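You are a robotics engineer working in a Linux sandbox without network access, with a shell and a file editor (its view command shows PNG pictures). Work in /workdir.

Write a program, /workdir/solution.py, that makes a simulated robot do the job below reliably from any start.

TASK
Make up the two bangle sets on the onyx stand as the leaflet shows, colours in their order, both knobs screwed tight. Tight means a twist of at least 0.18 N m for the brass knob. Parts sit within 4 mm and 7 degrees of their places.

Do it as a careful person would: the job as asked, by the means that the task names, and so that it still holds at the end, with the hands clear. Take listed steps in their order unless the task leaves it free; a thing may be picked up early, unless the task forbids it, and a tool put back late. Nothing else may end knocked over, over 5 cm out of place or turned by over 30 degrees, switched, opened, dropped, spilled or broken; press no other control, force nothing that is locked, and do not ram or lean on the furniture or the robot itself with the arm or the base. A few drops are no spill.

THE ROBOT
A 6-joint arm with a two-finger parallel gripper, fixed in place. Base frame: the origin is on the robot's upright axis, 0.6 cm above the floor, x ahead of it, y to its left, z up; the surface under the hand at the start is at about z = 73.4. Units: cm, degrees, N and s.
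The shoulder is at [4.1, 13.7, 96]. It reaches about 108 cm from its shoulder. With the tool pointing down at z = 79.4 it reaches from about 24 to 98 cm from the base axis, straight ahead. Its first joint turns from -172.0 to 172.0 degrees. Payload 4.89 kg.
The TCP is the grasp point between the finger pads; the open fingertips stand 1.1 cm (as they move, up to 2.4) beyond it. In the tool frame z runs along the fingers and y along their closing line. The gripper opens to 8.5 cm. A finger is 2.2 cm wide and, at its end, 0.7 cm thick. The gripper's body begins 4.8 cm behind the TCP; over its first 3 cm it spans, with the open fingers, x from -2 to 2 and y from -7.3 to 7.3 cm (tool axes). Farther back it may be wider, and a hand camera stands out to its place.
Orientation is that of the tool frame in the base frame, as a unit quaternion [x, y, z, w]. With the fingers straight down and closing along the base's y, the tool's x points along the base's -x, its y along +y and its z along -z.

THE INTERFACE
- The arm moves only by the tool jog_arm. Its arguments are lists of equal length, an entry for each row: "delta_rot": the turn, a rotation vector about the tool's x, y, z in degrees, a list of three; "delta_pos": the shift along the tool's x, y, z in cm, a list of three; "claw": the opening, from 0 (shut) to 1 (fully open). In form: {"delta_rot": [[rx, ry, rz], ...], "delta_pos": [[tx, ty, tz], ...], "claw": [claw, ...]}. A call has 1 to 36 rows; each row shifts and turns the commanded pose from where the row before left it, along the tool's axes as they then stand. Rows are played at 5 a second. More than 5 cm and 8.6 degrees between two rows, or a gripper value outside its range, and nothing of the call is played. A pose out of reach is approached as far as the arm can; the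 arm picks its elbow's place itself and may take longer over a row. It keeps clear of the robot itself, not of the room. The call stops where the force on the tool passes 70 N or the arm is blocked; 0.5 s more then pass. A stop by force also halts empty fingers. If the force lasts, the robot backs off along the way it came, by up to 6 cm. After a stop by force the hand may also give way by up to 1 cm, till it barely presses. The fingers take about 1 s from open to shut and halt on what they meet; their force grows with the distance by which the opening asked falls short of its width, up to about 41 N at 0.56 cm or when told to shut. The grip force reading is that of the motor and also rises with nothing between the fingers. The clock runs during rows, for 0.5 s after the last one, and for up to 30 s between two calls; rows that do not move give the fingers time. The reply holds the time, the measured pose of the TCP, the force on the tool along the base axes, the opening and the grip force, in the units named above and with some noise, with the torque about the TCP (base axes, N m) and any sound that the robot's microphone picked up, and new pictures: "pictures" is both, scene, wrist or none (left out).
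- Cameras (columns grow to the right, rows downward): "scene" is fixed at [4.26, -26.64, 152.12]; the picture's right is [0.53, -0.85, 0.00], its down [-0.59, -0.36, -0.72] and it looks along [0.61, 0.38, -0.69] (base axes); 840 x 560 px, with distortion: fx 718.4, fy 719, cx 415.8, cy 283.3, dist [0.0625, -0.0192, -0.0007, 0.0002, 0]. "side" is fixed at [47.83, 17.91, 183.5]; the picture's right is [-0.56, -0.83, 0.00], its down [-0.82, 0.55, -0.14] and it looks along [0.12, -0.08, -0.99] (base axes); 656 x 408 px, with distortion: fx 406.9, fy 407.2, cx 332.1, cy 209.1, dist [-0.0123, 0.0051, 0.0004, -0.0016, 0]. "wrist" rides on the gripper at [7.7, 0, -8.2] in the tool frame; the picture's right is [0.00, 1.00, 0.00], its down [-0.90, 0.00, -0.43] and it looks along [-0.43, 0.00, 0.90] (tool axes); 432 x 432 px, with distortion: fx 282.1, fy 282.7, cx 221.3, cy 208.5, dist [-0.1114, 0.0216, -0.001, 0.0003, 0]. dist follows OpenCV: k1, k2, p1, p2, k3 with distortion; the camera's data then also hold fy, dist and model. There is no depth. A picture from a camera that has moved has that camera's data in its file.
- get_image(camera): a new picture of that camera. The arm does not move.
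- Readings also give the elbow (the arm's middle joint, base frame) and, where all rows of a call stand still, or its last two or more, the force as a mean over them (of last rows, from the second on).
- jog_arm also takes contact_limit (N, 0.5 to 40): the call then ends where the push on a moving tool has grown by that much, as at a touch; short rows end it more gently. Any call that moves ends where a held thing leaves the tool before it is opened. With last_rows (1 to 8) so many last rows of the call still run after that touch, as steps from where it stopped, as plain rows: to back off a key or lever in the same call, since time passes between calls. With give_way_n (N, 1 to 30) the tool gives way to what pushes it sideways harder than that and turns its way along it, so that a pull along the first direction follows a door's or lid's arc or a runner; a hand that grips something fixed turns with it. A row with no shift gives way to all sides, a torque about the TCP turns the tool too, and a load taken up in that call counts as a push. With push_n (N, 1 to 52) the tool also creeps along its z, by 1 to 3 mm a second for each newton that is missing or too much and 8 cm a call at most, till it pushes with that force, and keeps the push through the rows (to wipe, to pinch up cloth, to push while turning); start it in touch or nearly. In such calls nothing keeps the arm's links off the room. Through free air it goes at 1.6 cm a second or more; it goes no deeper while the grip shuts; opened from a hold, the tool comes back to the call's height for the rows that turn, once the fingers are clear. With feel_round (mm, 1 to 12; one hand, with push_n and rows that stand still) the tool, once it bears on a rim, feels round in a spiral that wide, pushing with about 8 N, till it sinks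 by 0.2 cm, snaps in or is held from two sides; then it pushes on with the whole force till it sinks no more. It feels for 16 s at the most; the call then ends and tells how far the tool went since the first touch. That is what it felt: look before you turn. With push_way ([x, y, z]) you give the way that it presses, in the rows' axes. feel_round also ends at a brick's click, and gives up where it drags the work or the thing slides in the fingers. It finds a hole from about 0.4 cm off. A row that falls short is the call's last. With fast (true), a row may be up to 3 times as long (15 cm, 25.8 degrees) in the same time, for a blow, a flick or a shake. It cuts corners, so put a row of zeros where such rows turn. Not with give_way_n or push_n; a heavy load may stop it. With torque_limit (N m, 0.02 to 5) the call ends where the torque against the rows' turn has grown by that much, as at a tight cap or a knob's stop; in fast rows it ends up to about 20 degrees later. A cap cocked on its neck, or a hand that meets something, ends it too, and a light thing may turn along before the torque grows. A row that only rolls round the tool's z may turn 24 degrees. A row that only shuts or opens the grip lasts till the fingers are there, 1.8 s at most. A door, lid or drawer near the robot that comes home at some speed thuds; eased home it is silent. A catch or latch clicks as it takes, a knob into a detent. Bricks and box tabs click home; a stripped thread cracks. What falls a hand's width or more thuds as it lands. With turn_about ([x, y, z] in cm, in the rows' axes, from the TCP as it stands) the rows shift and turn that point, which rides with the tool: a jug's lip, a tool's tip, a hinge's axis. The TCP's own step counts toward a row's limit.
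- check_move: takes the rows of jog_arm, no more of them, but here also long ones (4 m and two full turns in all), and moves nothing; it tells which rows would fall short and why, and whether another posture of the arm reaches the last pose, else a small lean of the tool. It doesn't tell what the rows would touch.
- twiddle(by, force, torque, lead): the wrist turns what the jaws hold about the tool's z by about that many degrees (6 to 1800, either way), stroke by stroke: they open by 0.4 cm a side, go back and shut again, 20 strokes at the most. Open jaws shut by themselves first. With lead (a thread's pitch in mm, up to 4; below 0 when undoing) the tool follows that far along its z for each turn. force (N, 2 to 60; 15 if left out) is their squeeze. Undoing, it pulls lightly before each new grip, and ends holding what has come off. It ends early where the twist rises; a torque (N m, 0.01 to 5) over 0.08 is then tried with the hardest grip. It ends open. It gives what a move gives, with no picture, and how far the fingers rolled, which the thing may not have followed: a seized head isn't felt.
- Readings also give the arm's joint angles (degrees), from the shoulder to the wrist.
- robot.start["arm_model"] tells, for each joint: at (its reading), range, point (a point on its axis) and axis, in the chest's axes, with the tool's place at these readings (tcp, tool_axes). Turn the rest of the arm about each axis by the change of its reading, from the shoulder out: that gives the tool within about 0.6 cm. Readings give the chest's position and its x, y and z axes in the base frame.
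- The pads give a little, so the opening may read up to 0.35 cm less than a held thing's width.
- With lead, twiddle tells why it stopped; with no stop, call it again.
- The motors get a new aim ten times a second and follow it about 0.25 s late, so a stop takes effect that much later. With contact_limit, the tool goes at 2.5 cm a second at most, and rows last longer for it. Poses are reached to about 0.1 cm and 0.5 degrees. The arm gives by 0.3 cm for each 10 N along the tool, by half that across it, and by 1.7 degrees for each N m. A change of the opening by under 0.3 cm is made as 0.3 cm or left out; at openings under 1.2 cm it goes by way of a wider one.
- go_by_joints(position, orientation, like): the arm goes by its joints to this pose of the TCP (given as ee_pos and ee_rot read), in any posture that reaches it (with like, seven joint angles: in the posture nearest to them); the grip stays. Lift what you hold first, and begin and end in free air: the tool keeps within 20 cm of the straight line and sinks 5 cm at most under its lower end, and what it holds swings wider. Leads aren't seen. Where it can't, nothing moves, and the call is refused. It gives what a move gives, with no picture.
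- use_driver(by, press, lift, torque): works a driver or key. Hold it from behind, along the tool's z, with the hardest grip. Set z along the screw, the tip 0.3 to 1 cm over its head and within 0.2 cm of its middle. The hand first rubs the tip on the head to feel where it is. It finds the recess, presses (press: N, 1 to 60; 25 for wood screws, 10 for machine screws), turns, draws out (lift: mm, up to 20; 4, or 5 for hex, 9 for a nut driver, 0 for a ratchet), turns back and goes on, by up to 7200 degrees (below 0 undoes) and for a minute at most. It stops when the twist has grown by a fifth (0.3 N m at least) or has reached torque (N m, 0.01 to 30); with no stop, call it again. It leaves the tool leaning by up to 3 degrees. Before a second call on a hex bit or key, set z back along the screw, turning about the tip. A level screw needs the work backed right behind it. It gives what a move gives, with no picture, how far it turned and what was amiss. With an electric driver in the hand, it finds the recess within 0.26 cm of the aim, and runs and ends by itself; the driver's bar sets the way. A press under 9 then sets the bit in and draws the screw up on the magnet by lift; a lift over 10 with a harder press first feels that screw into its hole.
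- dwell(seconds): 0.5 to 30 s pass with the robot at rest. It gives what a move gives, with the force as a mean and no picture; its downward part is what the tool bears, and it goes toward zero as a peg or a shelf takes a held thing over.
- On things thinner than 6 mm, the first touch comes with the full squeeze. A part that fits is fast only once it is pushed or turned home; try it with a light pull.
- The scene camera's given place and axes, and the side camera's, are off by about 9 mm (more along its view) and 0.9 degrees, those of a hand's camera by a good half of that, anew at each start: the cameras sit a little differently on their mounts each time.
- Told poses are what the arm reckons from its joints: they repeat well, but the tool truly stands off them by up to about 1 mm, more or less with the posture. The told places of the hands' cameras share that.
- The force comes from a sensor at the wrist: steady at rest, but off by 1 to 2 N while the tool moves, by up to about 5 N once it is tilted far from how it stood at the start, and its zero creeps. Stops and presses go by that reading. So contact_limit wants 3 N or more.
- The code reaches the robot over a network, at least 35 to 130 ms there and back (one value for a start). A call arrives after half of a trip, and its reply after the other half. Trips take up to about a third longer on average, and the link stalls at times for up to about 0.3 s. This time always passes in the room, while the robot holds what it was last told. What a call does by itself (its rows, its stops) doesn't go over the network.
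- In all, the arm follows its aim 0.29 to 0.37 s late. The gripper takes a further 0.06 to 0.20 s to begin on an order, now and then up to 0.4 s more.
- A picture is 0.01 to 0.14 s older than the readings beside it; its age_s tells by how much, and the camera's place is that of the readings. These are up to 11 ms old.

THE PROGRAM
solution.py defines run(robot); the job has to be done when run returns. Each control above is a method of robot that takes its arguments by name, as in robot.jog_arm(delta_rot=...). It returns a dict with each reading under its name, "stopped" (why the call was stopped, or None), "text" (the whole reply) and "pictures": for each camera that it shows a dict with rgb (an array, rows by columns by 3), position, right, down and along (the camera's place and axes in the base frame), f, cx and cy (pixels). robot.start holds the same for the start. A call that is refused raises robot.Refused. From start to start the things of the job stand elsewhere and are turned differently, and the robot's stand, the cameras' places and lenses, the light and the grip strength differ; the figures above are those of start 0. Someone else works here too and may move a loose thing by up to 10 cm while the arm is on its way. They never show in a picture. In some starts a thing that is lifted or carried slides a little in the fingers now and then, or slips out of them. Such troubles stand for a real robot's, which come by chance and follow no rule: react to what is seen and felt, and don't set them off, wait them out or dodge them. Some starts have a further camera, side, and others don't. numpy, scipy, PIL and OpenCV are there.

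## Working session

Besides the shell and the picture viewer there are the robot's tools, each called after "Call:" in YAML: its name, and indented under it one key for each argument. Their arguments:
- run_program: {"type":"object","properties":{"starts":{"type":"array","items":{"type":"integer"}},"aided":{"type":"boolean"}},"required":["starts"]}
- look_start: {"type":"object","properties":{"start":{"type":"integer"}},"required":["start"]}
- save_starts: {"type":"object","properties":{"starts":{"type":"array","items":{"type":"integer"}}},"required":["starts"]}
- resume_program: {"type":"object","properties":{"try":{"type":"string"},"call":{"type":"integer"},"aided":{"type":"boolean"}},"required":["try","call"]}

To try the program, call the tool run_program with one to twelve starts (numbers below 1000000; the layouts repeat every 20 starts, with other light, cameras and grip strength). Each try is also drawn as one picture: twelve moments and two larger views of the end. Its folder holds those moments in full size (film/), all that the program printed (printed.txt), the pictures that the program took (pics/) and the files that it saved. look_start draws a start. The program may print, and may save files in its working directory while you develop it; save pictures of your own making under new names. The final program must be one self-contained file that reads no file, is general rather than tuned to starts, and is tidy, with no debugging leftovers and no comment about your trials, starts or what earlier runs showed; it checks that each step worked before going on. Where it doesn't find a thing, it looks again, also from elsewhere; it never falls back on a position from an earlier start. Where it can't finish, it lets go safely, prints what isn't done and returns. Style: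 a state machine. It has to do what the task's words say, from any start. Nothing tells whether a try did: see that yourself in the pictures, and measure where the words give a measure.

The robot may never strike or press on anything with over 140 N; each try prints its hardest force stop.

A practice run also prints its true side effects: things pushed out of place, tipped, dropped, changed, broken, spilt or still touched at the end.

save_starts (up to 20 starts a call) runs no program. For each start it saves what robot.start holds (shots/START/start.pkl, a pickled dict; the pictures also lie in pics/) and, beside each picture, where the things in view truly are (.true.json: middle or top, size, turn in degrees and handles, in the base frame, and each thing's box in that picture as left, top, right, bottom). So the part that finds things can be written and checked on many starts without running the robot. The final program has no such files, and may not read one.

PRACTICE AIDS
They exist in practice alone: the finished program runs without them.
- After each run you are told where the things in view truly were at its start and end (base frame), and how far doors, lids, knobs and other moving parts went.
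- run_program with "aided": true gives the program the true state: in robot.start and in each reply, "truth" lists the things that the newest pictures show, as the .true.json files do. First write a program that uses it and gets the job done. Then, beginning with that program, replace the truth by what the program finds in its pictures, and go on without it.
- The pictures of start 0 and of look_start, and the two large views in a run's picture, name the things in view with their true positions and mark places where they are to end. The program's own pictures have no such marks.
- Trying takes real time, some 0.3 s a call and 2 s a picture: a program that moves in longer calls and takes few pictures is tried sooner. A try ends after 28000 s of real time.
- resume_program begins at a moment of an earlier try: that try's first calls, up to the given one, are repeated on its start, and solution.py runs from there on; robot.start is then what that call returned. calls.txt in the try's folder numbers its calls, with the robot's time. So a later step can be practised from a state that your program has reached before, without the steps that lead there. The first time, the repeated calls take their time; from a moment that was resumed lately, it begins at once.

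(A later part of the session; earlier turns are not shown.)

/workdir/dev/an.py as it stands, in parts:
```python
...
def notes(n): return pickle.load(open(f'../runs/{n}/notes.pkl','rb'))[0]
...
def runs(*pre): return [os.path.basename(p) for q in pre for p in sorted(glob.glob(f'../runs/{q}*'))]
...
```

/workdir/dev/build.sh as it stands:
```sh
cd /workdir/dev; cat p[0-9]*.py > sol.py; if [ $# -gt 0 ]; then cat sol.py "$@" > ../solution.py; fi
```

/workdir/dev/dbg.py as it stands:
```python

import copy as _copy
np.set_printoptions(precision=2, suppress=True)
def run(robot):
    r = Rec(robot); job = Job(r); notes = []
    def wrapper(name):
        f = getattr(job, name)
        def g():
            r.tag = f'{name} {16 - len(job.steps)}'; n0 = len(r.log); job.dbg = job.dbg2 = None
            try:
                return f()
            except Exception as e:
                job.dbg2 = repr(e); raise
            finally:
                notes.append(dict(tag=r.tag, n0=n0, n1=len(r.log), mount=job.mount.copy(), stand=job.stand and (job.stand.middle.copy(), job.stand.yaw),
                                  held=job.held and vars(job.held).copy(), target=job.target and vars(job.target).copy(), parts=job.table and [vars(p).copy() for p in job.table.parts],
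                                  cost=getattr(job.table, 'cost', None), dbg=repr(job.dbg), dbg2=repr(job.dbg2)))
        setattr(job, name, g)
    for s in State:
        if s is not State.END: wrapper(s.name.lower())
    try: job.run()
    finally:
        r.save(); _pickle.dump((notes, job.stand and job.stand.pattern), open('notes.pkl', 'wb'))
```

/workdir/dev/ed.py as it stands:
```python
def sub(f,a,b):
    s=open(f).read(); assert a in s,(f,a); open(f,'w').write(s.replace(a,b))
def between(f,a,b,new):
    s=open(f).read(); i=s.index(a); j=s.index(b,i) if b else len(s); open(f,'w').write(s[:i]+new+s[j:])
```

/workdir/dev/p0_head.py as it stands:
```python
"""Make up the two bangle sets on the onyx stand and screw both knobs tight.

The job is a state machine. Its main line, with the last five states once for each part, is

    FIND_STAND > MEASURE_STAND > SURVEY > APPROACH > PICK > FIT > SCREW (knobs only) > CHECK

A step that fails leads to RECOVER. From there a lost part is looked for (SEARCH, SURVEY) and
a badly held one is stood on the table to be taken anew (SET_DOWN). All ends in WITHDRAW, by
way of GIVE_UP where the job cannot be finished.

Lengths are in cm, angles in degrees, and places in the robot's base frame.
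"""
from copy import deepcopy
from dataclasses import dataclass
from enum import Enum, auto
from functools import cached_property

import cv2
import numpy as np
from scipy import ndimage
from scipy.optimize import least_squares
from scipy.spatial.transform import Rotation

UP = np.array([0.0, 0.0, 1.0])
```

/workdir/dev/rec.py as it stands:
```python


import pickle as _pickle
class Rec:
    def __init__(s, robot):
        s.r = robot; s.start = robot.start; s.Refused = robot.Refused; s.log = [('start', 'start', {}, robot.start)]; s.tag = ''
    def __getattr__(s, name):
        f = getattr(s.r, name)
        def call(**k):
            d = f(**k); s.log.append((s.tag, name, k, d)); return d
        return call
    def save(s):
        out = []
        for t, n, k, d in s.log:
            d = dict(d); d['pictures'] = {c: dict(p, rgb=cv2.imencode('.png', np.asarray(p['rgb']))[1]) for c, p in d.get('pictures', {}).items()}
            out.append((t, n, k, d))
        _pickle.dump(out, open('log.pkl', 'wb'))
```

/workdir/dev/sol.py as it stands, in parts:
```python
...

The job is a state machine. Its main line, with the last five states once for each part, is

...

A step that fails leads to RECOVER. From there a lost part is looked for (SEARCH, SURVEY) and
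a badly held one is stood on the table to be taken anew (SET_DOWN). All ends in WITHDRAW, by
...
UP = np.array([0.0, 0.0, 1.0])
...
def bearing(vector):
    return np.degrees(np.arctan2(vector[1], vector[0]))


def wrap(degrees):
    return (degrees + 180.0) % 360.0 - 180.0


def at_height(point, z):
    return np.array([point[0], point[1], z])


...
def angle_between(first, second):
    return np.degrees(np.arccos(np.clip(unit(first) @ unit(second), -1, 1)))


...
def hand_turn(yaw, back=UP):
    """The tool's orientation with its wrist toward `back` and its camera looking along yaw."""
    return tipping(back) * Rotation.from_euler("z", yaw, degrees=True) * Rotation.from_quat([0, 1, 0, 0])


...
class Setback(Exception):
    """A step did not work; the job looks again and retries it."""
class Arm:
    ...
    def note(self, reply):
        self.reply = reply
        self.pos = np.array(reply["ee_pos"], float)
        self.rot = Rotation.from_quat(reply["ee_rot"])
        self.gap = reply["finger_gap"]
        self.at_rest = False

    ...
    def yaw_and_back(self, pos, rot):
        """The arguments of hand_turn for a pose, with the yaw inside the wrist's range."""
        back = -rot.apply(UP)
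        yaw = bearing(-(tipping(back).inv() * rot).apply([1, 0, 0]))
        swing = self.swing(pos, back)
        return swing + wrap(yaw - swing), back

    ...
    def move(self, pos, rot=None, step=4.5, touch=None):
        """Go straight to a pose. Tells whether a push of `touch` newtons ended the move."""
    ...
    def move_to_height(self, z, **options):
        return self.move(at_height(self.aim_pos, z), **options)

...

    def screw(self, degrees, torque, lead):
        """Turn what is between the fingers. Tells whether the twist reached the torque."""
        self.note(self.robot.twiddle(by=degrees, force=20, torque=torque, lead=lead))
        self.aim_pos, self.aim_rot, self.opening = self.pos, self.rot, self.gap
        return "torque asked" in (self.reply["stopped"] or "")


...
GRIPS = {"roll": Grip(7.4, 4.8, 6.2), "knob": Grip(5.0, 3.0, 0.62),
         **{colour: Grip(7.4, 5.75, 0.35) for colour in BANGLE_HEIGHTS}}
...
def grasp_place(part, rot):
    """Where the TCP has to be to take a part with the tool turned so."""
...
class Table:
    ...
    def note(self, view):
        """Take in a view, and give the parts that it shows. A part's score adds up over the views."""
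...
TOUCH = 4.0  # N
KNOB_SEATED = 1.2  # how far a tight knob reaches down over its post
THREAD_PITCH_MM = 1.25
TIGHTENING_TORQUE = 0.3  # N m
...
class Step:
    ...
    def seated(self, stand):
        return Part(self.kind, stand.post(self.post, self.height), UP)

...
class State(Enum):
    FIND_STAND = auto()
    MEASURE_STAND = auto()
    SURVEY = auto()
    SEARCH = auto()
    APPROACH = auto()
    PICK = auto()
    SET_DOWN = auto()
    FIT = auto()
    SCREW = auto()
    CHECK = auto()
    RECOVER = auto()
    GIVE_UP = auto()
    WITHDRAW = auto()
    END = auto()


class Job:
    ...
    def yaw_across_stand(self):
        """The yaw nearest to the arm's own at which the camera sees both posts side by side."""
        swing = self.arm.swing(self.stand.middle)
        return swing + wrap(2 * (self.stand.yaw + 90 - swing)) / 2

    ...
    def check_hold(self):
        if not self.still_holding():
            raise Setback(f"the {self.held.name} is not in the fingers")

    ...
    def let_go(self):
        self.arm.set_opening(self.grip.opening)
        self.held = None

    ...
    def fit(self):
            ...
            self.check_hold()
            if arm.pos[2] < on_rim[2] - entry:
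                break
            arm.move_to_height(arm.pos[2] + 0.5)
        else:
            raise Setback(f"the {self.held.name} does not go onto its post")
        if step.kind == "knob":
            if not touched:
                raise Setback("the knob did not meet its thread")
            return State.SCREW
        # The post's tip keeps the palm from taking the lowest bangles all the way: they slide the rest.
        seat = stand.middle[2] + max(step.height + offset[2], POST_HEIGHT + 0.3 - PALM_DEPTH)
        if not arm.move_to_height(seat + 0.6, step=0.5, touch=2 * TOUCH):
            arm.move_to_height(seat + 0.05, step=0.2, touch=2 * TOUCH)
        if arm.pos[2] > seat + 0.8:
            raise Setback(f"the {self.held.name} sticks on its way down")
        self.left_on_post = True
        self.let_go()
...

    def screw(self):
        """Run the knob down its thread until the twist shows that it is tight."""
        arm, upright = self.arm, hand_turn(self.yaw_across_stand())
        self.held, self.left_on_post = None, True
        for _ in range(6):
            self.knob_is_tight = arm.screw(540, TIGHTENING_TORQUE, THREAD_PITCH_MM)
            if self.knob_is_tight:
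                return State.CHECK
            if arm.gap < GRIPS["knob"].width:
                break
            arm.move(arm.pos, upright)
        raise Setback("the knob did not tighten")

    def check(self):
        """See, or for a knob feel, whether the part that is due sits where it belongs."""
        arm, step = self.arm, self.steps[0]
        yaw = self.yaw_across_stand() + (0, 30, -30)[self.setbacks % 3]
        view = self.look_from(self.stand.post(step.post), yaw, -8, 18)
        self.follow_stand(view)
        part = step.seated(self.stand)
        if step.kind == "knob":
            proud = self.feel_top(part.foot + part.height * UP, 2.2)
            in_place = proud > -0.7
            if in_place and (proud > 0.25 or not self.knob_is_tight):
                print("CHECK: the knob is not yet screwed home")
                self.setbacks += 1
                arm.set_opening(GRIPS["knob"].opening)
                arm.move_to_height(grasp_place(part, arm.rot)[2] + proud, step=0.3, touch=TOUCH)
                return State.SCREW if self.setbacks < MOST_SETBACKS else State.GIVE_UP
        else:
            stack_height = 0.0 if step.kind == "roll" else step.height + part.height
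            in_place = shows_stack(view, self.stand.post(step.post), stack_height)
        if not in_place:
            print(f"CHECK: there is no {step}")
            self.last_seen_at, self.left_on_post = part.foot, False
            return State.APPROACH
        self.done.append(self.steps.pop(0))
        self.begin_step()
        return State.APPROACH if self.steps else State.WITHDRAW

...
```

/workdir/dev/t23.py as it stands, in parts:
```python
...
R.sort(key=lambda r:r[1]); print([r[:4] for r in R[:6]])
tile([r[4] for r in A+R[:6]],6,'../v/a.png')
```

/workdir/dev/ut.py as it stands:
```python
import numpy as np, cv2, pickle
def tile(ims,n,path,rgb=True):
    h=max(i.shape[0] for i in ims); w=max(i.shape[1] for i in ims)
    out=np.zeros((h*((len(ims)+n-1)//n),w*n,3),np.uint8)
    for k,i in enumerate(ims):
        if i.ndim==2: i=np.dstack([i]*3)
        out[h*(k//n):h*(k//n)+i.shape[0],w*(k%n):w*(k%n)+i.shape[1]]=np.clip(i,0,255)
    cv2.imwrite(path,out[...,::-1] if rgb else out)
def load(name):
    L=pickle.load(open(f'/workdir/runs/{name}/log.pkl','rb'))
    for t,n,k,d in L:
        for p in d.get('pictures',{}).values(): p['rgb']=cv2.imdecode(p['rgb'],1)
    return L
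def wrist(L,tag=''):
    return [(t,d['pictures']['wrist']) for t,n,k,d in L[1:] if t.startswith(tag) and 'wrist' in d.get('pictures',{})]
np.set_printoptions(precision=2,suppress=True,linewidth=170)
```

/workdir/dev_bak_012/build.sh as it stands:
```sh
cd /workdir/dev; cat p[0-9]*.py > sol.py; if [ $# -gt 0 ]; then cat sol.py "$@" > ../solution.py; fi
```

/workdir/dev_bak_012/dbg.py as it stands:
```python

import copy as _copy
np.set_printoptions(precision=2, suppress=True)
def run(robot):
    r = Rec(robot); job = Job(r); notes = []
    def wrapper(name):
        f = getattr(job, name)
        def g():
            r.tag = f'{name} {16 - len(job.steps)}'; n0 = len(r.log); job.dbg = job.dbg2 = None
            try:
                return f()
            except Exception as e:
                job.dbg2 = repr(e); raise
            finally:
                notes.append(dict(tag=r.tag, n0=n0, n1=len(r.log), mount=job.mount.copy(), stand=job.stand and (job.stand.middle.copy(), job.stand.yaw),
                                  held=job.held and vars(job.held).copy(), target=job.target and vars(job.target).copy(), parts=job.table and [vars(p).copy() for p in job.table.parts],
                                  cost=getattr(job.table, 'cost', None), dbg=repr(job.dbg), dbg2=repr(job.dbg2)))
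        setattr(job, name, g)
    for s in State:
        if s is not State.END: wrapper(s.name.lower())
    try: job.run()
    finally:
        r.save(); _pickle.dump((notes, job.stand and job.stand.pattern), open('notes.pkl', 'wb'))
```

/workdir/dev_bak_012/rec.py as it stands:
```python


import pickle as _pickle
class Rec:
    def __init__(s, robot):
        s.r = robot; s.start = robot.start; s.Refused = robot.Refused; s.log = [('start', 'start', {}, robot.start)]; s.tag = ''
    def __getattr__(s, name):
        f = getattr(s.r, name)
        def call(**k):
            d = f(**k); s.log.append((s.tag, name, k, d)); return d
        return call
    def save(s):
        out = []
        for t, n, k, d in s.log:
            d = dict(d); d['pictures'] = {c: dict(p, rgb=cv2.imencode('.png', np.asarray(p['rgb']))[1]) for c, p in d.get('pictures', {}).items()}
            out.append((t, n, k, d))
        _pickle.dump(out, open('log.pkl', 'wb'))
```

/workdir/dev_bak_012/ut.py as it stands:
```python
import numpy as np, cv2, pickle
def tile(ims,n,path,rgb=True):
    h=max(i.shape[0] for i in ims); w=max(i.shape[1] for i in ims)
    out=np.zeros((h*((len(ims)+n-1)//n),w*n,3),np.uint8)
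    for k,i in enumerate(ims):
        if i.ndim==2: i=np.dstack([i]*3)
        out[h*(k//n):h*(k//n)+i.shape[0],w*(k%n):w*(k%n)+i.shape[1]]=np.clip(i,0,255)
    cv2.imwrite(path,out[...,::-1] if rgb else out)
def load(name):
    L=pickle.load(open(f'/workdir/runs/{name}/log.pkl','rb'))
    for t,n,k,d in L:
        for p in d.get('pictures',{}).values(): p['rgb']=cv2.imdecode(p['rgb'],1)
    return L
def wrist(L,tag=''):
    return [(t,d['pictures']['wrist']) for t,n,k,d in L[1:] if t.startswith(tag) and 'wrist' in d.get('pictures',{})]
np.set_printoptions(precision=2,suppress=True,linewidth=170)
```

```bash
cd /workdir/dev && python - <<'E'
import json,glob,numpy as np,cv2
from sol import *
from ut import tile
for k in range(20):
    for f in glob.glob(f'../shots/{k}/pics/*.true.json'):
        T=json.load(open(f))['things']; s=[t for t in T if 'stand' in t['name']]
        if s and len(T)>12: break
    s=s[0]; left=bearing(np.array(s['centre'])-[4.1,13.7,0])+90
    g=np.mean([t['centre'] for t in T if t['name'].split()[0] in('gold','red','white')],0); b=np.mean([t['centre'] for t in T if t['name'].split()[0] in('blue','pink','green')],0)
    print(k,s['yaw'],'-x vs left',round(wrap(s['yaw']+180-left)),'-x vs gold side',round(wrap(s['yaw']+180-bearing(g-b))),end=' | ')
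F=sorted(glob.glob('../runs/016_start101/pics/*_wrist.png'))
print(len(F)); ims=[]
for f in F[79:87]:
    im=cv2.imread(f)[...,::-1].copy(); cv2.putText(im,f[-13:-10],(3,16),0,.6,(0,0,255),2); ims.append(im)
tile(ims,4,'../v/a.png')
E
```

```text
0 -100.0 -x vs left -4 -x vs gold side -17 | 1 -131.0 -x vs left -3 -x vs gold side 9 | 2 -155.0 -x vs left 1 -x vs gold side -11 | 3 -151.0 -x vs left -1 -x vs gold side 6 | 4 33.0 -x vs left 162 -x vs gold side 168 | 5 33.0 -x vs left -173 -x vs gold side 164 | 6 -59.0 -x vs left 80 -x vs gold side 83 | 7 -83.0 -x vs left 61 -x vs gold side 50 | 8 -29.0 -x vs left 98 -x vs gold side 106 | 9 -89.0 -x vs left 1 -x vs gold side -10 | 10 -172.0 -x vs left -76 -x vs gold side -93 | 11 -125.0 -x vs left 12 -x vs gold side 1 | 12 -146.0 -x vs left -14 -x vs gold side -5 | 13 -123.0 -x vs left -5 -x vs gold side 1 | 14 -106.0 -x vs left 34 -x vs gold side 28 | 15 -50.0 -x vs left 89 -x vs gold side 86 | 16 -146.0 -x vs left -4 -x vs gold side -6 | 17 -123.0 -x vs left 6 -x vs gold side 1 | 18 -129.0 -x vs left 11 -x vs gold side -1 | 19 -131.0 -x vs left 0 -x vs gold side 3 | 115
```

View /workdir/v/a.png

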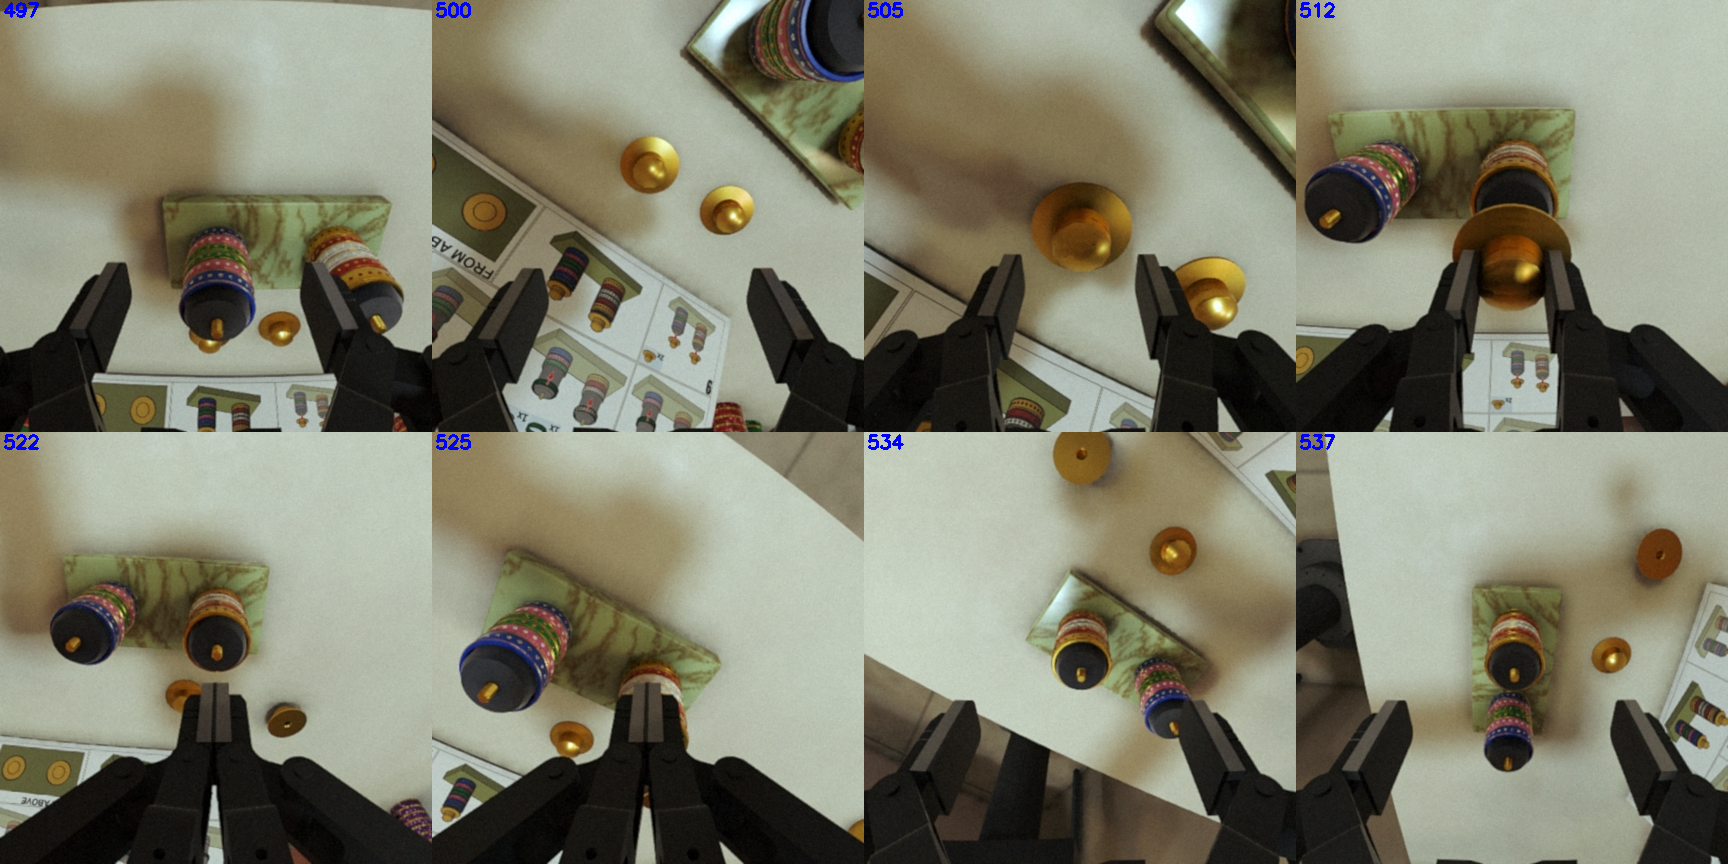

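```bash
cd /workdir && cat > solution.py <<'E'
def run(robot):
    def show(tag, r):
        print(tag, r["time_s"], r["ee_pos"], r["force"], r["moment"], r["finger_gap"], r["grip_force"], r["stopped"], r.get("fingers rolled"), r.get("heard"))
        t = robot.get_image(camera="wrist").get("truth") or []
        print("   ", [(x["name"], x["centre"], x["tilt"], x["yaw"]) for x in t if "bangle" not in x["name"] or "stand" in x["name"]])
    show("start", robot.start)
    r = robot.twiddle(by=540, force=20, torque=0.3, lead=1.25)
    show("tw", r)
    print(r["text"])
E
cd dev && python - <<'E'
from an import *
for n in runs('011','012','013'):
    L=load(n)
    for N in notes(n):
        if N['tag'].startswith('screw'):
            top=N['stand'][0][2]+10.4; d=L[N['n0']-1][3]
            print(n,N['tag'],'touch %.2f'%(d['ee_pos'][2]-top),d['force'],d['grip_force'],[(round(l[3]['ee_pos'][2]-top,2).item(),l[3].get('fingers rolled')) for l in L[N['n0']:N['n1']] if l[1]=='twiddle'])
E
```

```text
011_start10 screw 14 touch 2.69 [-0.3, 0.6, 1.6] 24.7 [(2.56, 540.0), (2.35, 540.0), (2.18, 540.0), (2.02, 540.0), (1.99, 26.0)]
011_start10 screw 15 touch 2.55 [-0.3, 0.3, 1.5] 24.9 [(2.43, 540.0), (2.32, 540.0), (2.19, 540.0), (2.05, 540.0), (2.04, 9.0)]
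011_start13 screw 14 touch 2.56 [0.0, 0.3, 0.5] 39.1 [(2.38, 540.0), (2.26, 540.0), (2.18, 540.0), (2.08, 540.0), (2.07, 8.0)]
011_start13 screw 15 touch 2.65 [-0.4, -0.5, -2.3] 38.6 [(2.51, 540.0), (2.38, 540.0), (2.26, 540.0), (2.17, 540.0), (2.17, 8.0)]
011_start14 screw 14 touch 2.58 [-0.6, -0.2, 0.7] 40.5 [(2.43, 540.0), (2.26, 540.0), (2.08, 540.0), (1.92, 540.0), (1.95, 8.0)]
011_start14 screw 15 touch 2.58 [0.3, -1.0, -1.9] 40.6 [(2.42, 540.0), (2.33, 540.0), (2.15, 540.0), (1.98, 540.0), (1.99, 8.0)]
011_start2 screw 14 touch 3.18 [0.0, 0.0, -0.3] 21.8 [(2.84, 150.0)]
011_start2 screw 14 touch 2.55 [0.0, 0.1, 1.1] 21.5 [(2.41, 540.0), (2.31, 540.0), (2.15, 540.0), (2.06, 540.0), (2.04, 212.0)]
011_start4 screw 14 touch 2.61 [-0.4, 0.0, -2.1] 34.9 [(2.48, 540.0), (2.3, 540.0), (2.23, 540.0), (2.13, 540.0), (2.15, 8.0)]
011_start4 screw 15 touch 2.67 [-0.4, 0.7, -2.9] 34.9 [(2.54, 540.0), (2.45, 540.0), (2.39, 540.0), (2.16, 540.0), (2.15, 8.0)]
011_start5 screw 14 touch 2.59 [0.1, 0.2, -2.9] 42.2 [(2.37, 540.0), (2.29, 540.0), (2.15, 540.0), (2.01, 540.0), (2.02, 8.0)]
011_start5 screw 15 touch 2.60 [-0.7, 0.0, -2.2] 41.8 [(2.48, 540.0), (2.33, 540.0), (2.17, 540.0), (2.06, 540.0), (2.07, 8.0)]
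011_start8 screw 14 touch 2.86 [-0.1, 1.4, 0.2] 25.9 [(2.73, 540.0), (2.61, 540.0), (2.51, 540.0), (2.4, 540.0), (2.71, 87.0)]
011_start8 screw 15 touch 2.54 [-0.4, 1.3, -1.4] 25.4 [(2.41, 540.0), (2.31, 540.0), (2.28, 540.0), (2.12, 540.0), (2.13, 9.0)]
011_start9 screw 14 touch 2.65 [-0.4, 1.1, -2.0] 36.4 [(2.73, 540.0), (2.66, 540.0), (2.46, 540.0), (2.3, 540.0), (2.21, 151.0)]
011_start9 screw 15 touch 2.60 [2.9, 0.8, -5.0] 36.7 [(2.74, 540.0), (2.61, 540.0), (2.5, 540.0), (2.29, 540.0), (2.19, 173.0)]
012_start11 screw 14 touch 2.68 [0.3, -0.3, -2.2] 41.5 [(2.59, 540.0), (2.45, 540.0), (2.36, 540.0), (2.31, 540.0), (2.29, 8.0)]
012_start12 screw 14 touch 2.68 [0.1, -0.1, -2.5] 20.5 [(2.52, 540.0), (2.39, 540.0), (2.23, 540.0), (2.02, 540.0), (2.03, 53.0)]
012_start15 screw 14 touch 2.66 [0.0, 0.0, 0.3] 42.8 [(2.51, 540.0), (2.36, 540.0), (2.21, 540.0), (2.11, 540.0), (2.11, 9.0)]
012_start15 screw 15 touch 2.63 [0.5, -1.0, -2.2] 43.4 [(2.43, 540.0), (2.29, 540.0), (2.19, 540.0), (2.0, 540.0), (2.03, 9.0)]
012_start16 screw 14 touch 2.67 [-0.1, -0.9, -2.4] 32.8 [(2.52, 540.0), (2.39, 540.0), (2.28, 540.0), (2.14, 540.0), (2.14, 8.0)]
012_start16 screw 15 touch 2.70 [-0.3, -0.4, -2.0] 32.4 [(2.66, 540.0), (2.54, 540.0), (2.41, 540.0), (2.23, 540.0), (2.22, 9.0)]
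013_start17 screw 14 touch 2.68 [-0.5, 0.1, 0.3] 24.5 [(2.5, 540.0), (2.29, 540.0), (2.17, 540.0), (1.98, 540.0), (1.98, 26.0)]
013_start17 screw 15 touch 2.68 [-0.8, 0.3, 0.2] 24.6 [(2.59, 540.0), (2.52, 540.0), (2.5, 540.0), (2.4, 540.0), (2.7, 29.0)]
013_start18 screw 14 touch 2.70 [0.7, 0.1, 0.8] 34.9 [(2.47, 540.0), (2.31, 540.0), (2.15, 540.0), (1.96, 540.0), (1.95, 28.0)]
013_start18 screw 15 touch 2.70 [0.4, -0.6, -2.1] 34.8 [(2.53, 540.0), (2.44, 540.0), (2.31, 540.0), (2.17, 540.0), (2.17, 12.0)]
013_start19 screw 14 touch 2.62 [-1.1, -0.1, 0.2] 21.7 [(2.48, 540.0), (2.32, 540.0), (2.11, 540.0), (1.95, 540.0), (1.88, 152.0)]
013_start19 screw 15 touch 2.68 [-0.2, 0.1, -2.3] 21.8 [(2.61, 540.0), (2.46, 540.0), (2.38, 540.0), (2.23, 540.0), (2.19, 221.0)]
```

Call:
resume_program:
  try: "016_start101"
  call: 465
  aided: true

```text
start 101: the program ran to its end; ended at 834 s after 3 calls; force stops 0; side effects: none; picture: runs/018_start101/film.png
truly, at the start (base frame, cm): onyx bangle stand middle [64.4, -34.1, 81.2], turned -131.0 degrees; velvet roll middle [83.4, -20.2, 79.4], turned 129.0 degrees; gold stone bangle middle [85.1, -9.3, 75.6], turned 154.0 degrees; red stone bangle middle [71.8, -16.4, 75.5], turned 20.0 degrees; white stone bangle middle [102.1, -37.6, 75.4], turned 73.0 degrees; white stone bangle middle [101.6, -22.2, 75.4], turned -163.0 degrees; red stone bangle middle [80.1, -0.6, 75.5], turned 21.0 degrees; gold stone bangle middle [86.6, -33.6, 75.6], turned -37.0 degrees; velvet roll middle [54.0, -49.5, 79.4], turned 51.0 degrees; blue stone bangle middle [36.2, -60.2, 75.6], turned -50.0 degrees; pink stone bangle middle [65.7, -58.9, 75.5], turned -54.0 degrees; green stone bangle middle [25.3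, -51.1, 75.4], turned -131.0 degrees; green stone bangle middle [45.1, -34.6, 75.4], turned 108.0 degrees; pink stone bangle middle [55.4, -70.6, 75.5], turned -48.0 degrees; blue stone bangle middle [46.2, -56.3, 75.6], turned -130.0 degrees; brass knob middle [76.1, -41.4, 76.1], turned 126.0 degrees
truly, at the end (base frame, cm): onyx bangle stand middle [64.4, -34.1, 81.2], turned -131.0 degrees; velvet roll middle [60.6, -38.5, 81.8], turned 113.0 degrees; gold stone bangle middle [68.2, -29.8, 84.6], turned 114.0 degrees; red stone bangle middle [68.2, -29.7, 83.1], turned -11.0 degrees; white stone bangle middle [68.1, -29.8, 80.7], turned 51.0 degrees; white stone bangle middle [68.2, -29.8, 81.9], turned 177.0 degrees; red stone bangle middle [68.3, -29.8, 79.4], turned -41.0 degrees; gold stone bangle middle [68.2, -29.7, 78.0], turned -33.0 degrees; velvet roll middle [68.2, -29.7, 81.8], turned 67.0 degrees; blue stone bangle middle [60.7, -38.6, 84.6], turned -15.0 degrees; pink stone bangle middle [60.7, -38.6, 79.4], turned -57.0 degrees; green stone bangle middle [60.7, -38.6, 81.9], turned -73.0 degrees; green stone bangle middle [60.6, -38.7, 80.7], turned -70.0 degrees; pink stone bangle middle [60.7, -38.5, 83.1], turned -25.0 degrees; blue stone bangle middle [60.7, -38.5, 78.0], turned -93.0 degrees; brass knob middle [76.1, -41.4, 76.1], turned 126.0 degrees
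start 791.8 [68.16, -29.64, 90.23] [-1.2, 0.5, -4.6] [0.1, 0.11, 0.03] 2.95 44.6 stopped in row 9: the force on the tool changed by as much as was asked; the commanded pose now lies on the row's line, as far along as the tool got None None
    [('onyx bangle stand', [64.4, -34.1, 81.2], 0, -131.0), ('velvet roll', [60.6, -38.5, 81.8], 0, 113.0), ('velvet roll', [68.2, -29.7, 81.8], 0, 67.0), ('brass knob', [76.1, -41.4, 76.1], 0, 126.0)]
tw 833.6 [68.15, -29.66, 90.39] [-0.2, -0.4, 0.6] [0.07, -0.03, 0.01] 4.47 0.2 None 540.0 None
    [('onyx bangle stand', [64.4, -34.1, 81.2], 0, -131.0), ('velvet roll', [60.6, -38.5, 81.8], 0, 113.0), ('velvet roll', [68.2, -29.7, 81.8], 0, 67.0), ('brass knob', [76.1, -41.4, 76.1], 0, 126.0)]
time_s: 833.6
ee_pos: [68.15, -29.66, 90.39]
ee_rot: [0.345, 0.938, -0.003, 0.003]
force: [-0.2, -0.4, 0.6]
mean force: [-0.02, -0.37, 0.64]
moment: [0.07, -0.03, 0.01]
finger_gap: 4.47
grip_force: 0.2
joint angles: [-36.6, 31.7, 0.0, 85.0, 117.1, 90.2, 3.7]
elbow: [24.39, -12.79, 132.1]
chest position: [0.0, 0.0, 95.99]
chest axes: [[1.0, 0.0, 0.0], [0.0, 1.0, 0.0], [0.0, 0.0, 1.0]]
fingers rolled: 540.0
strokes: 5
```

```bash
cd /workdir && cp solution_v1.py solution.py; ls runs/018_start101/pics | tail -8; cd dev; python - <<'E'
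import glob,cv2,numpy as np
from ut import tile
F=['../runs/016_start101/pics/512_wrist.png']+sorted(glob.glob('../runs/018_start101/pics/*_wrist.png'))[-2:]
tile([cv2.resize(cv2.imread(f)[120:380,90:350,::-1],(560,560),interpolation=cv2.INTER_CUBIC) for f in F],3,'../v/a.png')
E
```

```text
517_wrist.json
517_wrist.png
520_wrist.json
520_wrist.png
```

View /workdir/v/a.png

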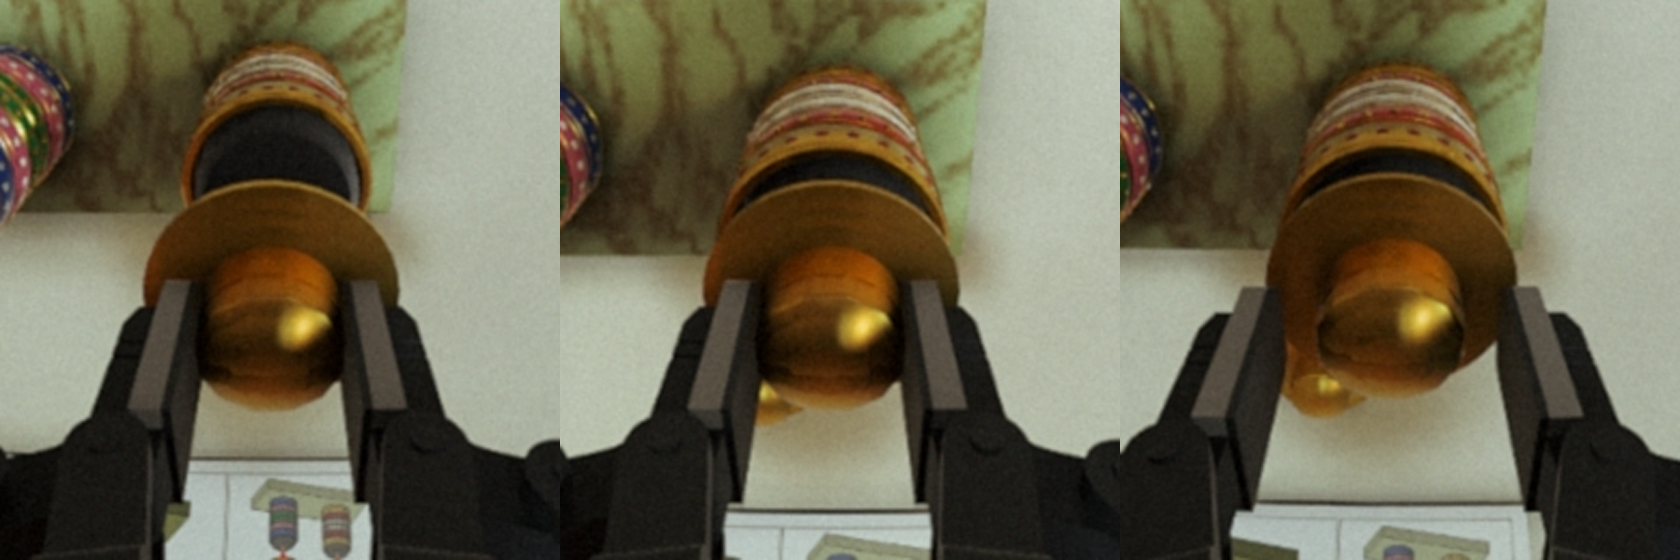

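```bash
cd /workdir && cat > solution.py <<'E'
def run(robot):
    r = robot.twiddle(by=540, force=20, torque=0.3, lead=1.25)
    print(r["text"])
    robot.get_image(camera="wrist")
E
```

```text
(no output)
```

Call:
resume_program:
  try: "016_start101"
  call: 465
  aided: true

```text
start 101: the program ran to its end; ended at 814 s after 2 calls; force stops 0; side effects: none; picture: runs/019_start101/film.png
truly, at the start (base frame, cm): onyx bangle stand middle [64.4, -34.1, 81.2], turned -131.0 degrees; velvet roll middle [83.4, -20.2, 79.4], turned 129.0 degrees; gold stone bangle middle [85.1, -9.3, 75.6], turned 154.0 degrees; red stone bangle middle [71.8, -16.4, 75.5], turned 20.0 degrees; white stone bangle middle [102.1, -37.6, 75.4], turned 73.0 degrees; white stone bangle middle [101.6, -22.2, 75.4], turned -163.0 degrees; red stone bangle middle [80.1, -0.6, 75.5], turned 21.0 degrees; gold stone bangle middle [86.6, -33.6, 75.6], turned -37.0 degrees; velvet roll middle [54.0, -49.5, 79.4], turned 51.0 degrees; blue stone bangle middle [36.2, -60.2, 75.6], turned -50.0 degrees; pink stone bangle middle [65.7, -58.9, 75.5], turned -54.0 degrees; green stone bangle middle [25.3, -51.1, 75.4], turned -131.0 degrees; green stone bangle middle [45.1, -34.6, 75.4], turned 108.0 degrees; pink stone bangle middle [55.4, -70.6, 75.5], turned -48.0 degrees; blue stone bangle middle [46.2, -56.3, 75.6], turned -130.0 degrees; brass knob middle [76.1, -41.4, 76.1], turned 126.0 degrees
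truly, at the end (base frame, cm): onyx bangle stand middle [64.4, -34.1, 81.2], turned -131.0 degrees; velvet roll middle [60.6, -38.5, 81.8], turned 113.0 degrees; gold stone bangle middle [68.2, -29.7, 84.6], turned 114.0 degrees; red stone bangle middle [68.2, -29.7, 83.1], turned -11.0 degrees; white stone bangle middle [68.1, -29.7, 80.7], turned 51.0 degrees; white stone bangle middle [68.2, -29.7, 81.9], turned 177.0 degrees; red stone bangle middle [68.3, -29.8, 79.4], turned -40.0 degrees; gold stone bangle middle [68.2, -29.7, 78.0], turned -33.0 degrees; velvet roll middle [68.2, -29.7, 81.8], turned 67.0 degrees; blue stone bangle middle [60.6, -38.5, 84.6], turned -15.0 degrees; pink stone bangle middle [60.7, -38.5, 79.4], turned -57.0 degrees; green stone bangle middle [60.6, -38.6, 81.9], turned -73.0 degrees; green stone bangle middle [60.6, -38.7, 80.7], turned -70.0 degrees; pink stone bangle middle [60.7, -38.5, 83.1], turned -25.0 degrees; blue stone bangle middle [60.7, -38.5, 78.0], turned -93.0 degrees; brass knob middle [76.1, -41.4, 76.1], turned 126.0 degrees
time_s: 813.8
ee_pos: [68.36, -29.85, 90.56]
ee_rot: [0.096, 0.995, -0.002, 0.0]
force: [0.0, 0.2, 0.8]
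mean force: [-0.08, -0.05, 0.69]
moment: [-0.03, 0.01, 0.01]
finger_gap: 0.0
grip_force: 35.7
joint angles: [-36.7, 32.2, 0.0, 83.9, 116.2, 90.2, -25.7]
elbow: [24.6, -12.9, 132.01]
chest position: [0.0, 0.0, 95.99]
chest axes: [[1.0, 0.0, 0.0], [0.0, 1.0, 0.0], [0.0, 0.0, 1.0]]
fingers rolled: 150.0
strokes: 2
stopped: the grip shut on nothing
```

```bash
cd /workdir && cat dev/sol.py - > solution.py <<'E'

def run(robot):
    def show(tag, r):
        q = Rotation.from_quat(r["ee_rot"])
        print(tag, r["time_s"], r["ee_pos"], "yaw %.0f lean %.1f" % (bearing(-q.apply([1, 0, 0])), angle_between(-q.apply(UP), UP)), r["force"], r["moment"], r["finger_gap"], (r["stopped"] or "")[:70], r.get("fingers rolled", ""), r.get("heard", ""))
        return r
    def rows(n, dz=0.0, rz=0.0, claw=0.0, **k):
        return robot.jog_arm(delta_pos=[[0, 0, dz]] * n, delta_rot=[[0, 0, rz]] * n, claw=[claw] * n, **k)
    show("start", robot.start)
    for _ in range(2): show("back", rows(6, rz=-12, push_n=4))
    for _ in range(4): show("fwd", rows(6, rz=12, push_n=4))
    show("pull", rows(8, dz=-0.1, contact_limit=8))
    show("open", rows(1, claw=5 / 8.5))
    show("turn", rows(12, rz=-12, claw=5 / 8.5))
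    for _ in range(6):
        r = show("tw", robot.twiddle(by=540, force=20, torque=0.3, lead=1.25))
        if r["stopped"]: print(r["stopped"]); break
E
```

```text
(no output)
```

Call:
resume_program:
  try: "016_start101"
  call: 465
  aided: true

```text
start 101: the program ran to its end; ended at 970 s after 13 calls; force stops 0; side effects: none; picture: runs/020_start101/film.png
truly, at the start (base frame, cm): onyx bangle stand middle [64.4, -34.1, 81.2], turned -131.0 degrees; velvet roll middle [83.4, -20.2, 79.4], turned 129.0 degrees; gold stone bangle middle [85.1, -9.3, 75.6], turned 154.0 degrees; red stone bangle middle [71.8, -16.4, 75.5], turned 20.0 degrees; white stone bangle middle [102.1, -37.6, 75.4], turned 73.0 degrees; white stone bangle middle [101.6, -22.2, 75.4], turned -163.0 degrees; red stone bangle middle [80.1, -0.6, 75.5], turned 21.0 degrees; gold stone bangle middle [86.6, -33.6, 75.6], turned -37.0 degrees; velvet roll middle [54.0, -49.5, 79.4], turned 51.0 degrees; blue stone bangle middle [36.2, -60.2, 75.6], turned -50.0 degrees; pink stone bangle middle [65.7, -58.9, 75.5], turned -54.0 degrees; green stone bangle middle [25.3, -51.1, 75.4], turned -131.0 degrees; green stone bangle middle [45.1, -34.6, 75.4], turned 108.0 degrees; pink stone bangle middle [55.4, -70.6, 75.5], turned -48.0 degrees; blue stone bangle middle [46.2, -56.3, 75.6], turned -130.0 degrees; brass knob middle [76.1, -41.4, 76.1], turned 126.0 degrees
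truly, at the end (base frame, cm): onyx bangle stand middle [64.4, -34.1, 81.2], turned -131.0 degrees; velvet roll middle [60.6, -38.5, 81.8], turned 113.0 degrees; gold stone bangle middle [68.2, -29.7, 84.6], turned 114.0 degrees; red stone bangle middle [68.2, -29.7, 83.1], turned -11.0 degrees; white stone bangle middle [68.1, -29.8, 80.7], turned 51.0 degrees; white stone bangle middle [68.2, -29.8, 81.9], turned 177.0 degrees; red stone bangle middle [68.3, -29.8, 79.4], turned -41.0 degrees; gold stone bangle middle [68.2, -29.7, 78.0], turned -33.0 degrees; velvet roll middle [68.2, -29.7, 81.8], turned 67.0 degrees; blue stone bangle middle [60.7, -38.6, 84.6], turned -15.0 degrees; pink stone bangle middle [60.7, -38.5, 79.4], turned -57.0 degrees; green stone bangle middle [60.7, -38.6, 81.9], turned -73.0 degrees; green stone bangle middle [60.6, -38.7, 80.7], turned -70.0 degrees; pink stone bangle middle [60.7, -38.5, 83.1], turned -25.0 degrees; blue stone bangle middle [60.7, -38.5, 78.0], turned -93.0 degrees; brass knob middle [76.1, -41.4, 76.1], turned 126.0 degrees
start 791.8 [68.16, -29.64, 90.23] yaw -41 lean 0.2 [-1.2, 0.5, -4.6] [0.1, 0.11, 0.03] 2.95 stopped in row 9: the force on the tool changed by as much as was aske  
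back 793.8 [68.18, -29.65, 90.23] yaw 31 lean 0.4 [-0.2, -0.5, 3.2] [0.18, -0.01, -0.01] 2.95   
back 795.7 [68.16, -29.64, 90.24] yaw 103 lean 0.3 [-0.3, 1.8, 3.4] [0.17, 0.0, -0.02] 2.95   
fwd 797.7 [68.16, -29.63, 90.21] yaw 31 lean 0.1 [-3.0, 3.2, 1.7] [0.01, -0.05, 0.04] 2.95   
fwd 799.6 [68.16, -29.65, 90.18] yaw -41 lean 0.1 [-0.9, 0.2, 3.0] [0.03, -0.02, 0.03] 2.95   
fwd 801.6 [68.12, -29.65, 90.16] yaw -113 lean 0.0 [-3.4, 0.4, 1.7] [0.06, -0.03, 0.03] 2.95   
fwd 803.5 [68.11, -29.63, 90.13] yaw 176 lean 0.2 [-3.2, 0.8, 3.5] [0.09, 0.04, 0.04] 2.95   
pull 805.6 [68.11, -29.63, 90.13] yaw 175 lean 0.2 [-0.7, -0.1, -0.5] [0.1, 0.07, 0.0] 2.95 stopped in row 7: the force on the tool changed by as much as was aske  
open 806.9 [68.21, -29.66, 90.11] yaw 175 lean 0.2 [-0.4, -0.2, 0.7] [0.04, -0.04, 0.01] 5.05   
turn 810.1 [68.21, -29.66, 90.12] yaw -40 lean 0.1 [-0.4, -0.5, 0.6] [0.09, -0.05, 0.0] 5.05   
tw 852.7 [68.13, -29.61, 90.05] yaw -40 lean 0.7 [-0.4, -0.5, 0.7] [0.09, -0.05, 0.0] 4.45  540.0 
tw 896.0 [68.16, -29.62, 89.91] yaw -40 lean 1.5 [0.0, -0.7, 0.5] [0.12, 0.02, 0.0] 4.45  540.0 
tw 940.1 [68.18, -29.58, 89.7] yaw -40 lean 2.3 [-0.8, -0.5, 0.6] [0.09, -0.09, 0.0] 4.45  540.0 
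tw 969.6 [68.16, -29.56, 89.61] yaw -91 lean 2.6 [-0.5, -0.3, 0.6] [0.06, -0.07, 0.01] 4.4 the twist at the wrist rose to the torque asked for 273.0 
the twist at the wrist rose to the torque asked for
```

```bash
cd /workdir/dev && python - <<'E'
from ed import *
sub('p1_arm.py','''    def screw(self, degrees''','''    def roll(self, yaw, about, push):
        """Roll the upright tool to a yaw, about a point of its own frame, while it presses down."""
        turn = self.yaw_and_back(self.aim_pos, self.aim_rot)[0] - yaw
        count = int(abs(turn) / 8.4) + 1
        self.note(self.robot.jog_arm(delta_pos=[[0, 0, 0]] * count, delta_rot=[[0, 0, turn / count]] * count,
                                     claw=[self.opening / self.FULL_OPENING] * count,
                                     turn_about=about.tolist(), push_n=push))
        self.aim_pos, self.aim_rot = self.pos, self.rot

    def screw(self, degrees''')
sub('p7_job.py','    SCREW = auto()\n','    START_THREAD = auto()\n    SCREW = auto()\n')
sub('p7_job.py','''                raise Setback("the knob did not meet its thread")
            return State.SCREW''','''                raise Setback("the knob did not meet its thread")
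            return State.START_THREAD''')
between('p7_job.py','    def screw(self):','    def check(self):','''    def start_thread(self):
        """Turn the knob back and then on under a light push, and let go once it resists a light pull."""
        arm = self.arm
        swing = arm.swing(arm.pos)
        for turn in (145, -145):
            arm.roll(swing + turn, at_height(self.held.foot, 0.0), TOUCH)
        caught = arm.move_to_height(arm.pos[2] + 1.2, step=0.1, touch=2 * TOUCH)
        self.check_hold()
        if not caught:
            raise Setback("the knob has not caught its thread")
        self.left_on_post = True
        self.let_go()
        return State.SCREW

    def screw(self):
        """Run the knob down its thread until the twist shows that it is tight."""
        arm, upright = self.arm, hand_turn(self.yaw_across_stand())
        top, bottom = arm.pos[2], grasp_place(self.steps[0].seated(self.stand), upright)[2]
        for turns in np.arange(0.0, 9.0, 1.5):
            arm.move(at_height(arm.pos, max(top - turns * THREAD_PITCH, bottom)), upright)
            self.knob_is_tight = arm.screw(1.5 * 360, TIGHTENING_TORQUE, THREAD_PITCH)
            if self.knob_is_tight:
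                return State.CHECK
            if arm.gap < GRIPS["knob"].width:
                break
        raise Setback("the knob did not tighten")

''')
sub('p7_job.py','THREAD_PITCH_MM = 1.25','THREAD_PITCH = 0.125')
sub('p1_arm.py','def screw(self, degrees, torque, lead):','def screw(self, degrees, torque, pitch):')
sub('p1_arm.py','lead=lead))','lead=10 * pitch))')
between('p0_head.py','The job is a state','A step that','''The job is a state machine. It begins with FIND_STAND, MEASURE_STAND and SURVEY. Each part
then goes through APPROACH, PICK, FIT and CHECK, a knob also through START_THREAD and SCREW.
''')
E
sh build.sh; head -12 sol.py
python - <<'E'
import glob,cv2,json,numpy as np
from ut import tile
F=sorted(glob.glob('../runs/016_start303/pics/*_wrist.png'))
al=[json.load(open(f[:-3]+'json'))['along'][2] for f in F]
idx=[i for i,a in enumerate(al) if abs(a+.902)>.01]; print(idx)
sel=sorted(set(j for i in idx for j in range(i,i+3)))[:15]; ims=[]
for i in sel:
    im=cv2.imread(F[i])[...,::-1].copy(); cv2.putText(im,F[i][-13:-10],(3,20),0,.8,(0,0,255),2); ims.append(cv2.resize(im,(300,300)))
tile(ims,5,'../v/a.png')
E
```

```text
"""Make up the two bangle sets on the onyx stand and screw both knobs tight.

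The job is a state machine. It begins with FIND_STAND, MEASURE_STAND and SURVEY. Each part
then goes through APPROACH, PICK, FIT and CHECK, a knob also through START_THREAD and SCREW.
A step that fails leads to RECOVER. From there a lost part is looked for (SEARCH, SURVEY) and
a badly held one is stood on the table to be taken anew (SET_DOWN). All ends in WITHDRAW, by
way of GIVE_UP where the job cannot be finished.

Lengths are in cm, angles in degrees, and places in the robot's base frame.
"""
from copy import deepcopy
from dataclasses import dataclass
[39, 40, 42, 43, 80, 89, 90]
```

View /workdir/v/a.png

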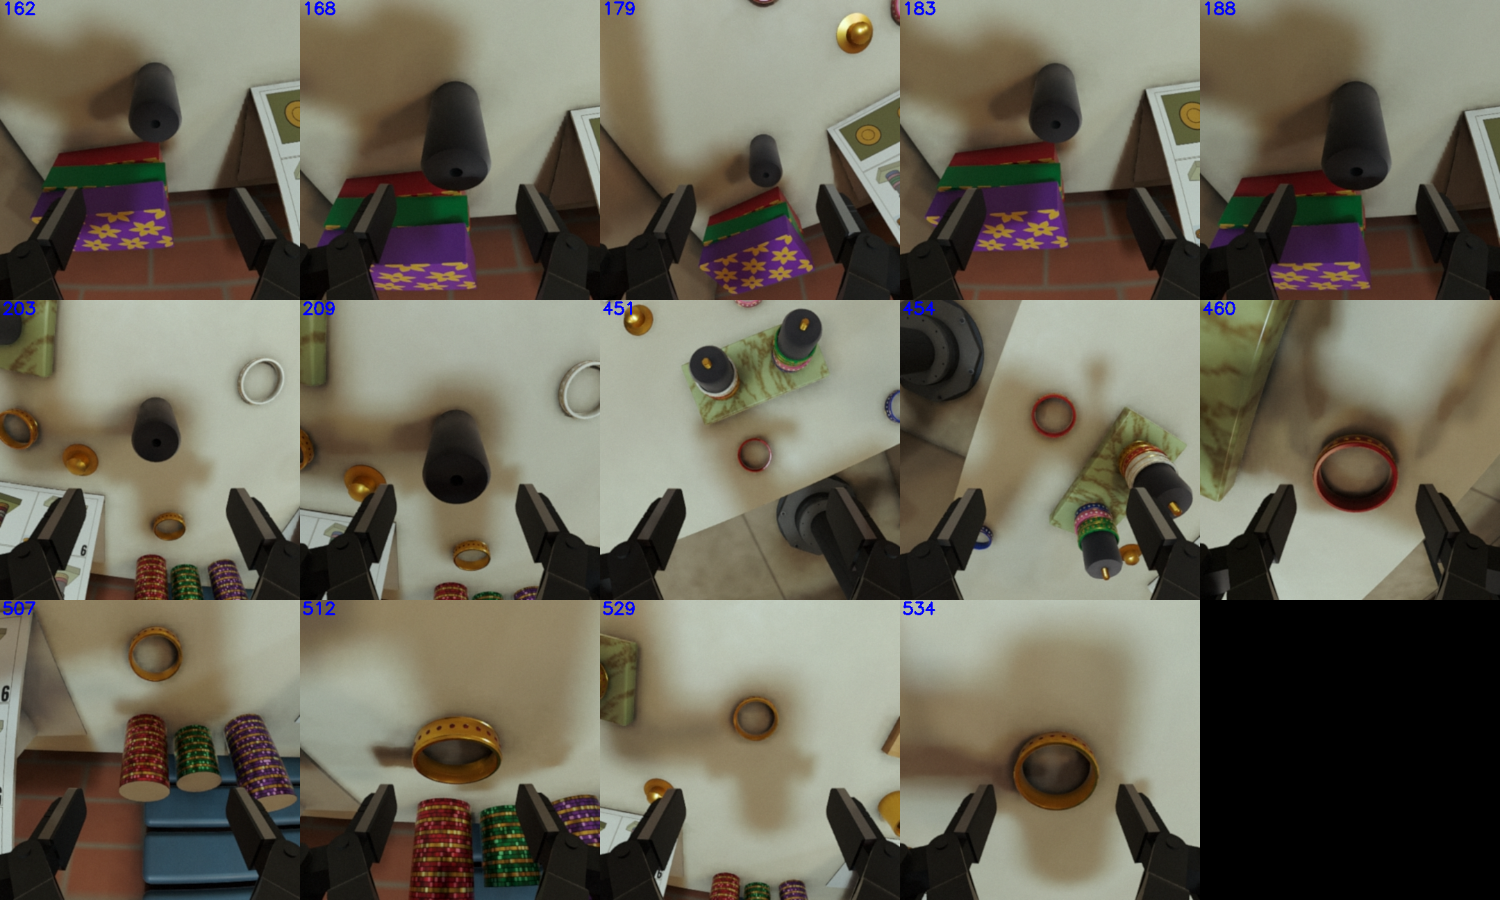

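```bash
cd /workdir/dev && cat > short.py <<'E'

_steps = leaflet_steps
def leaflet_steps():
    s = _steps(); return s[:2] + s[-2:]
E
sh build.sh rec.py dbg.py short.py
```

```text
(no output)
```

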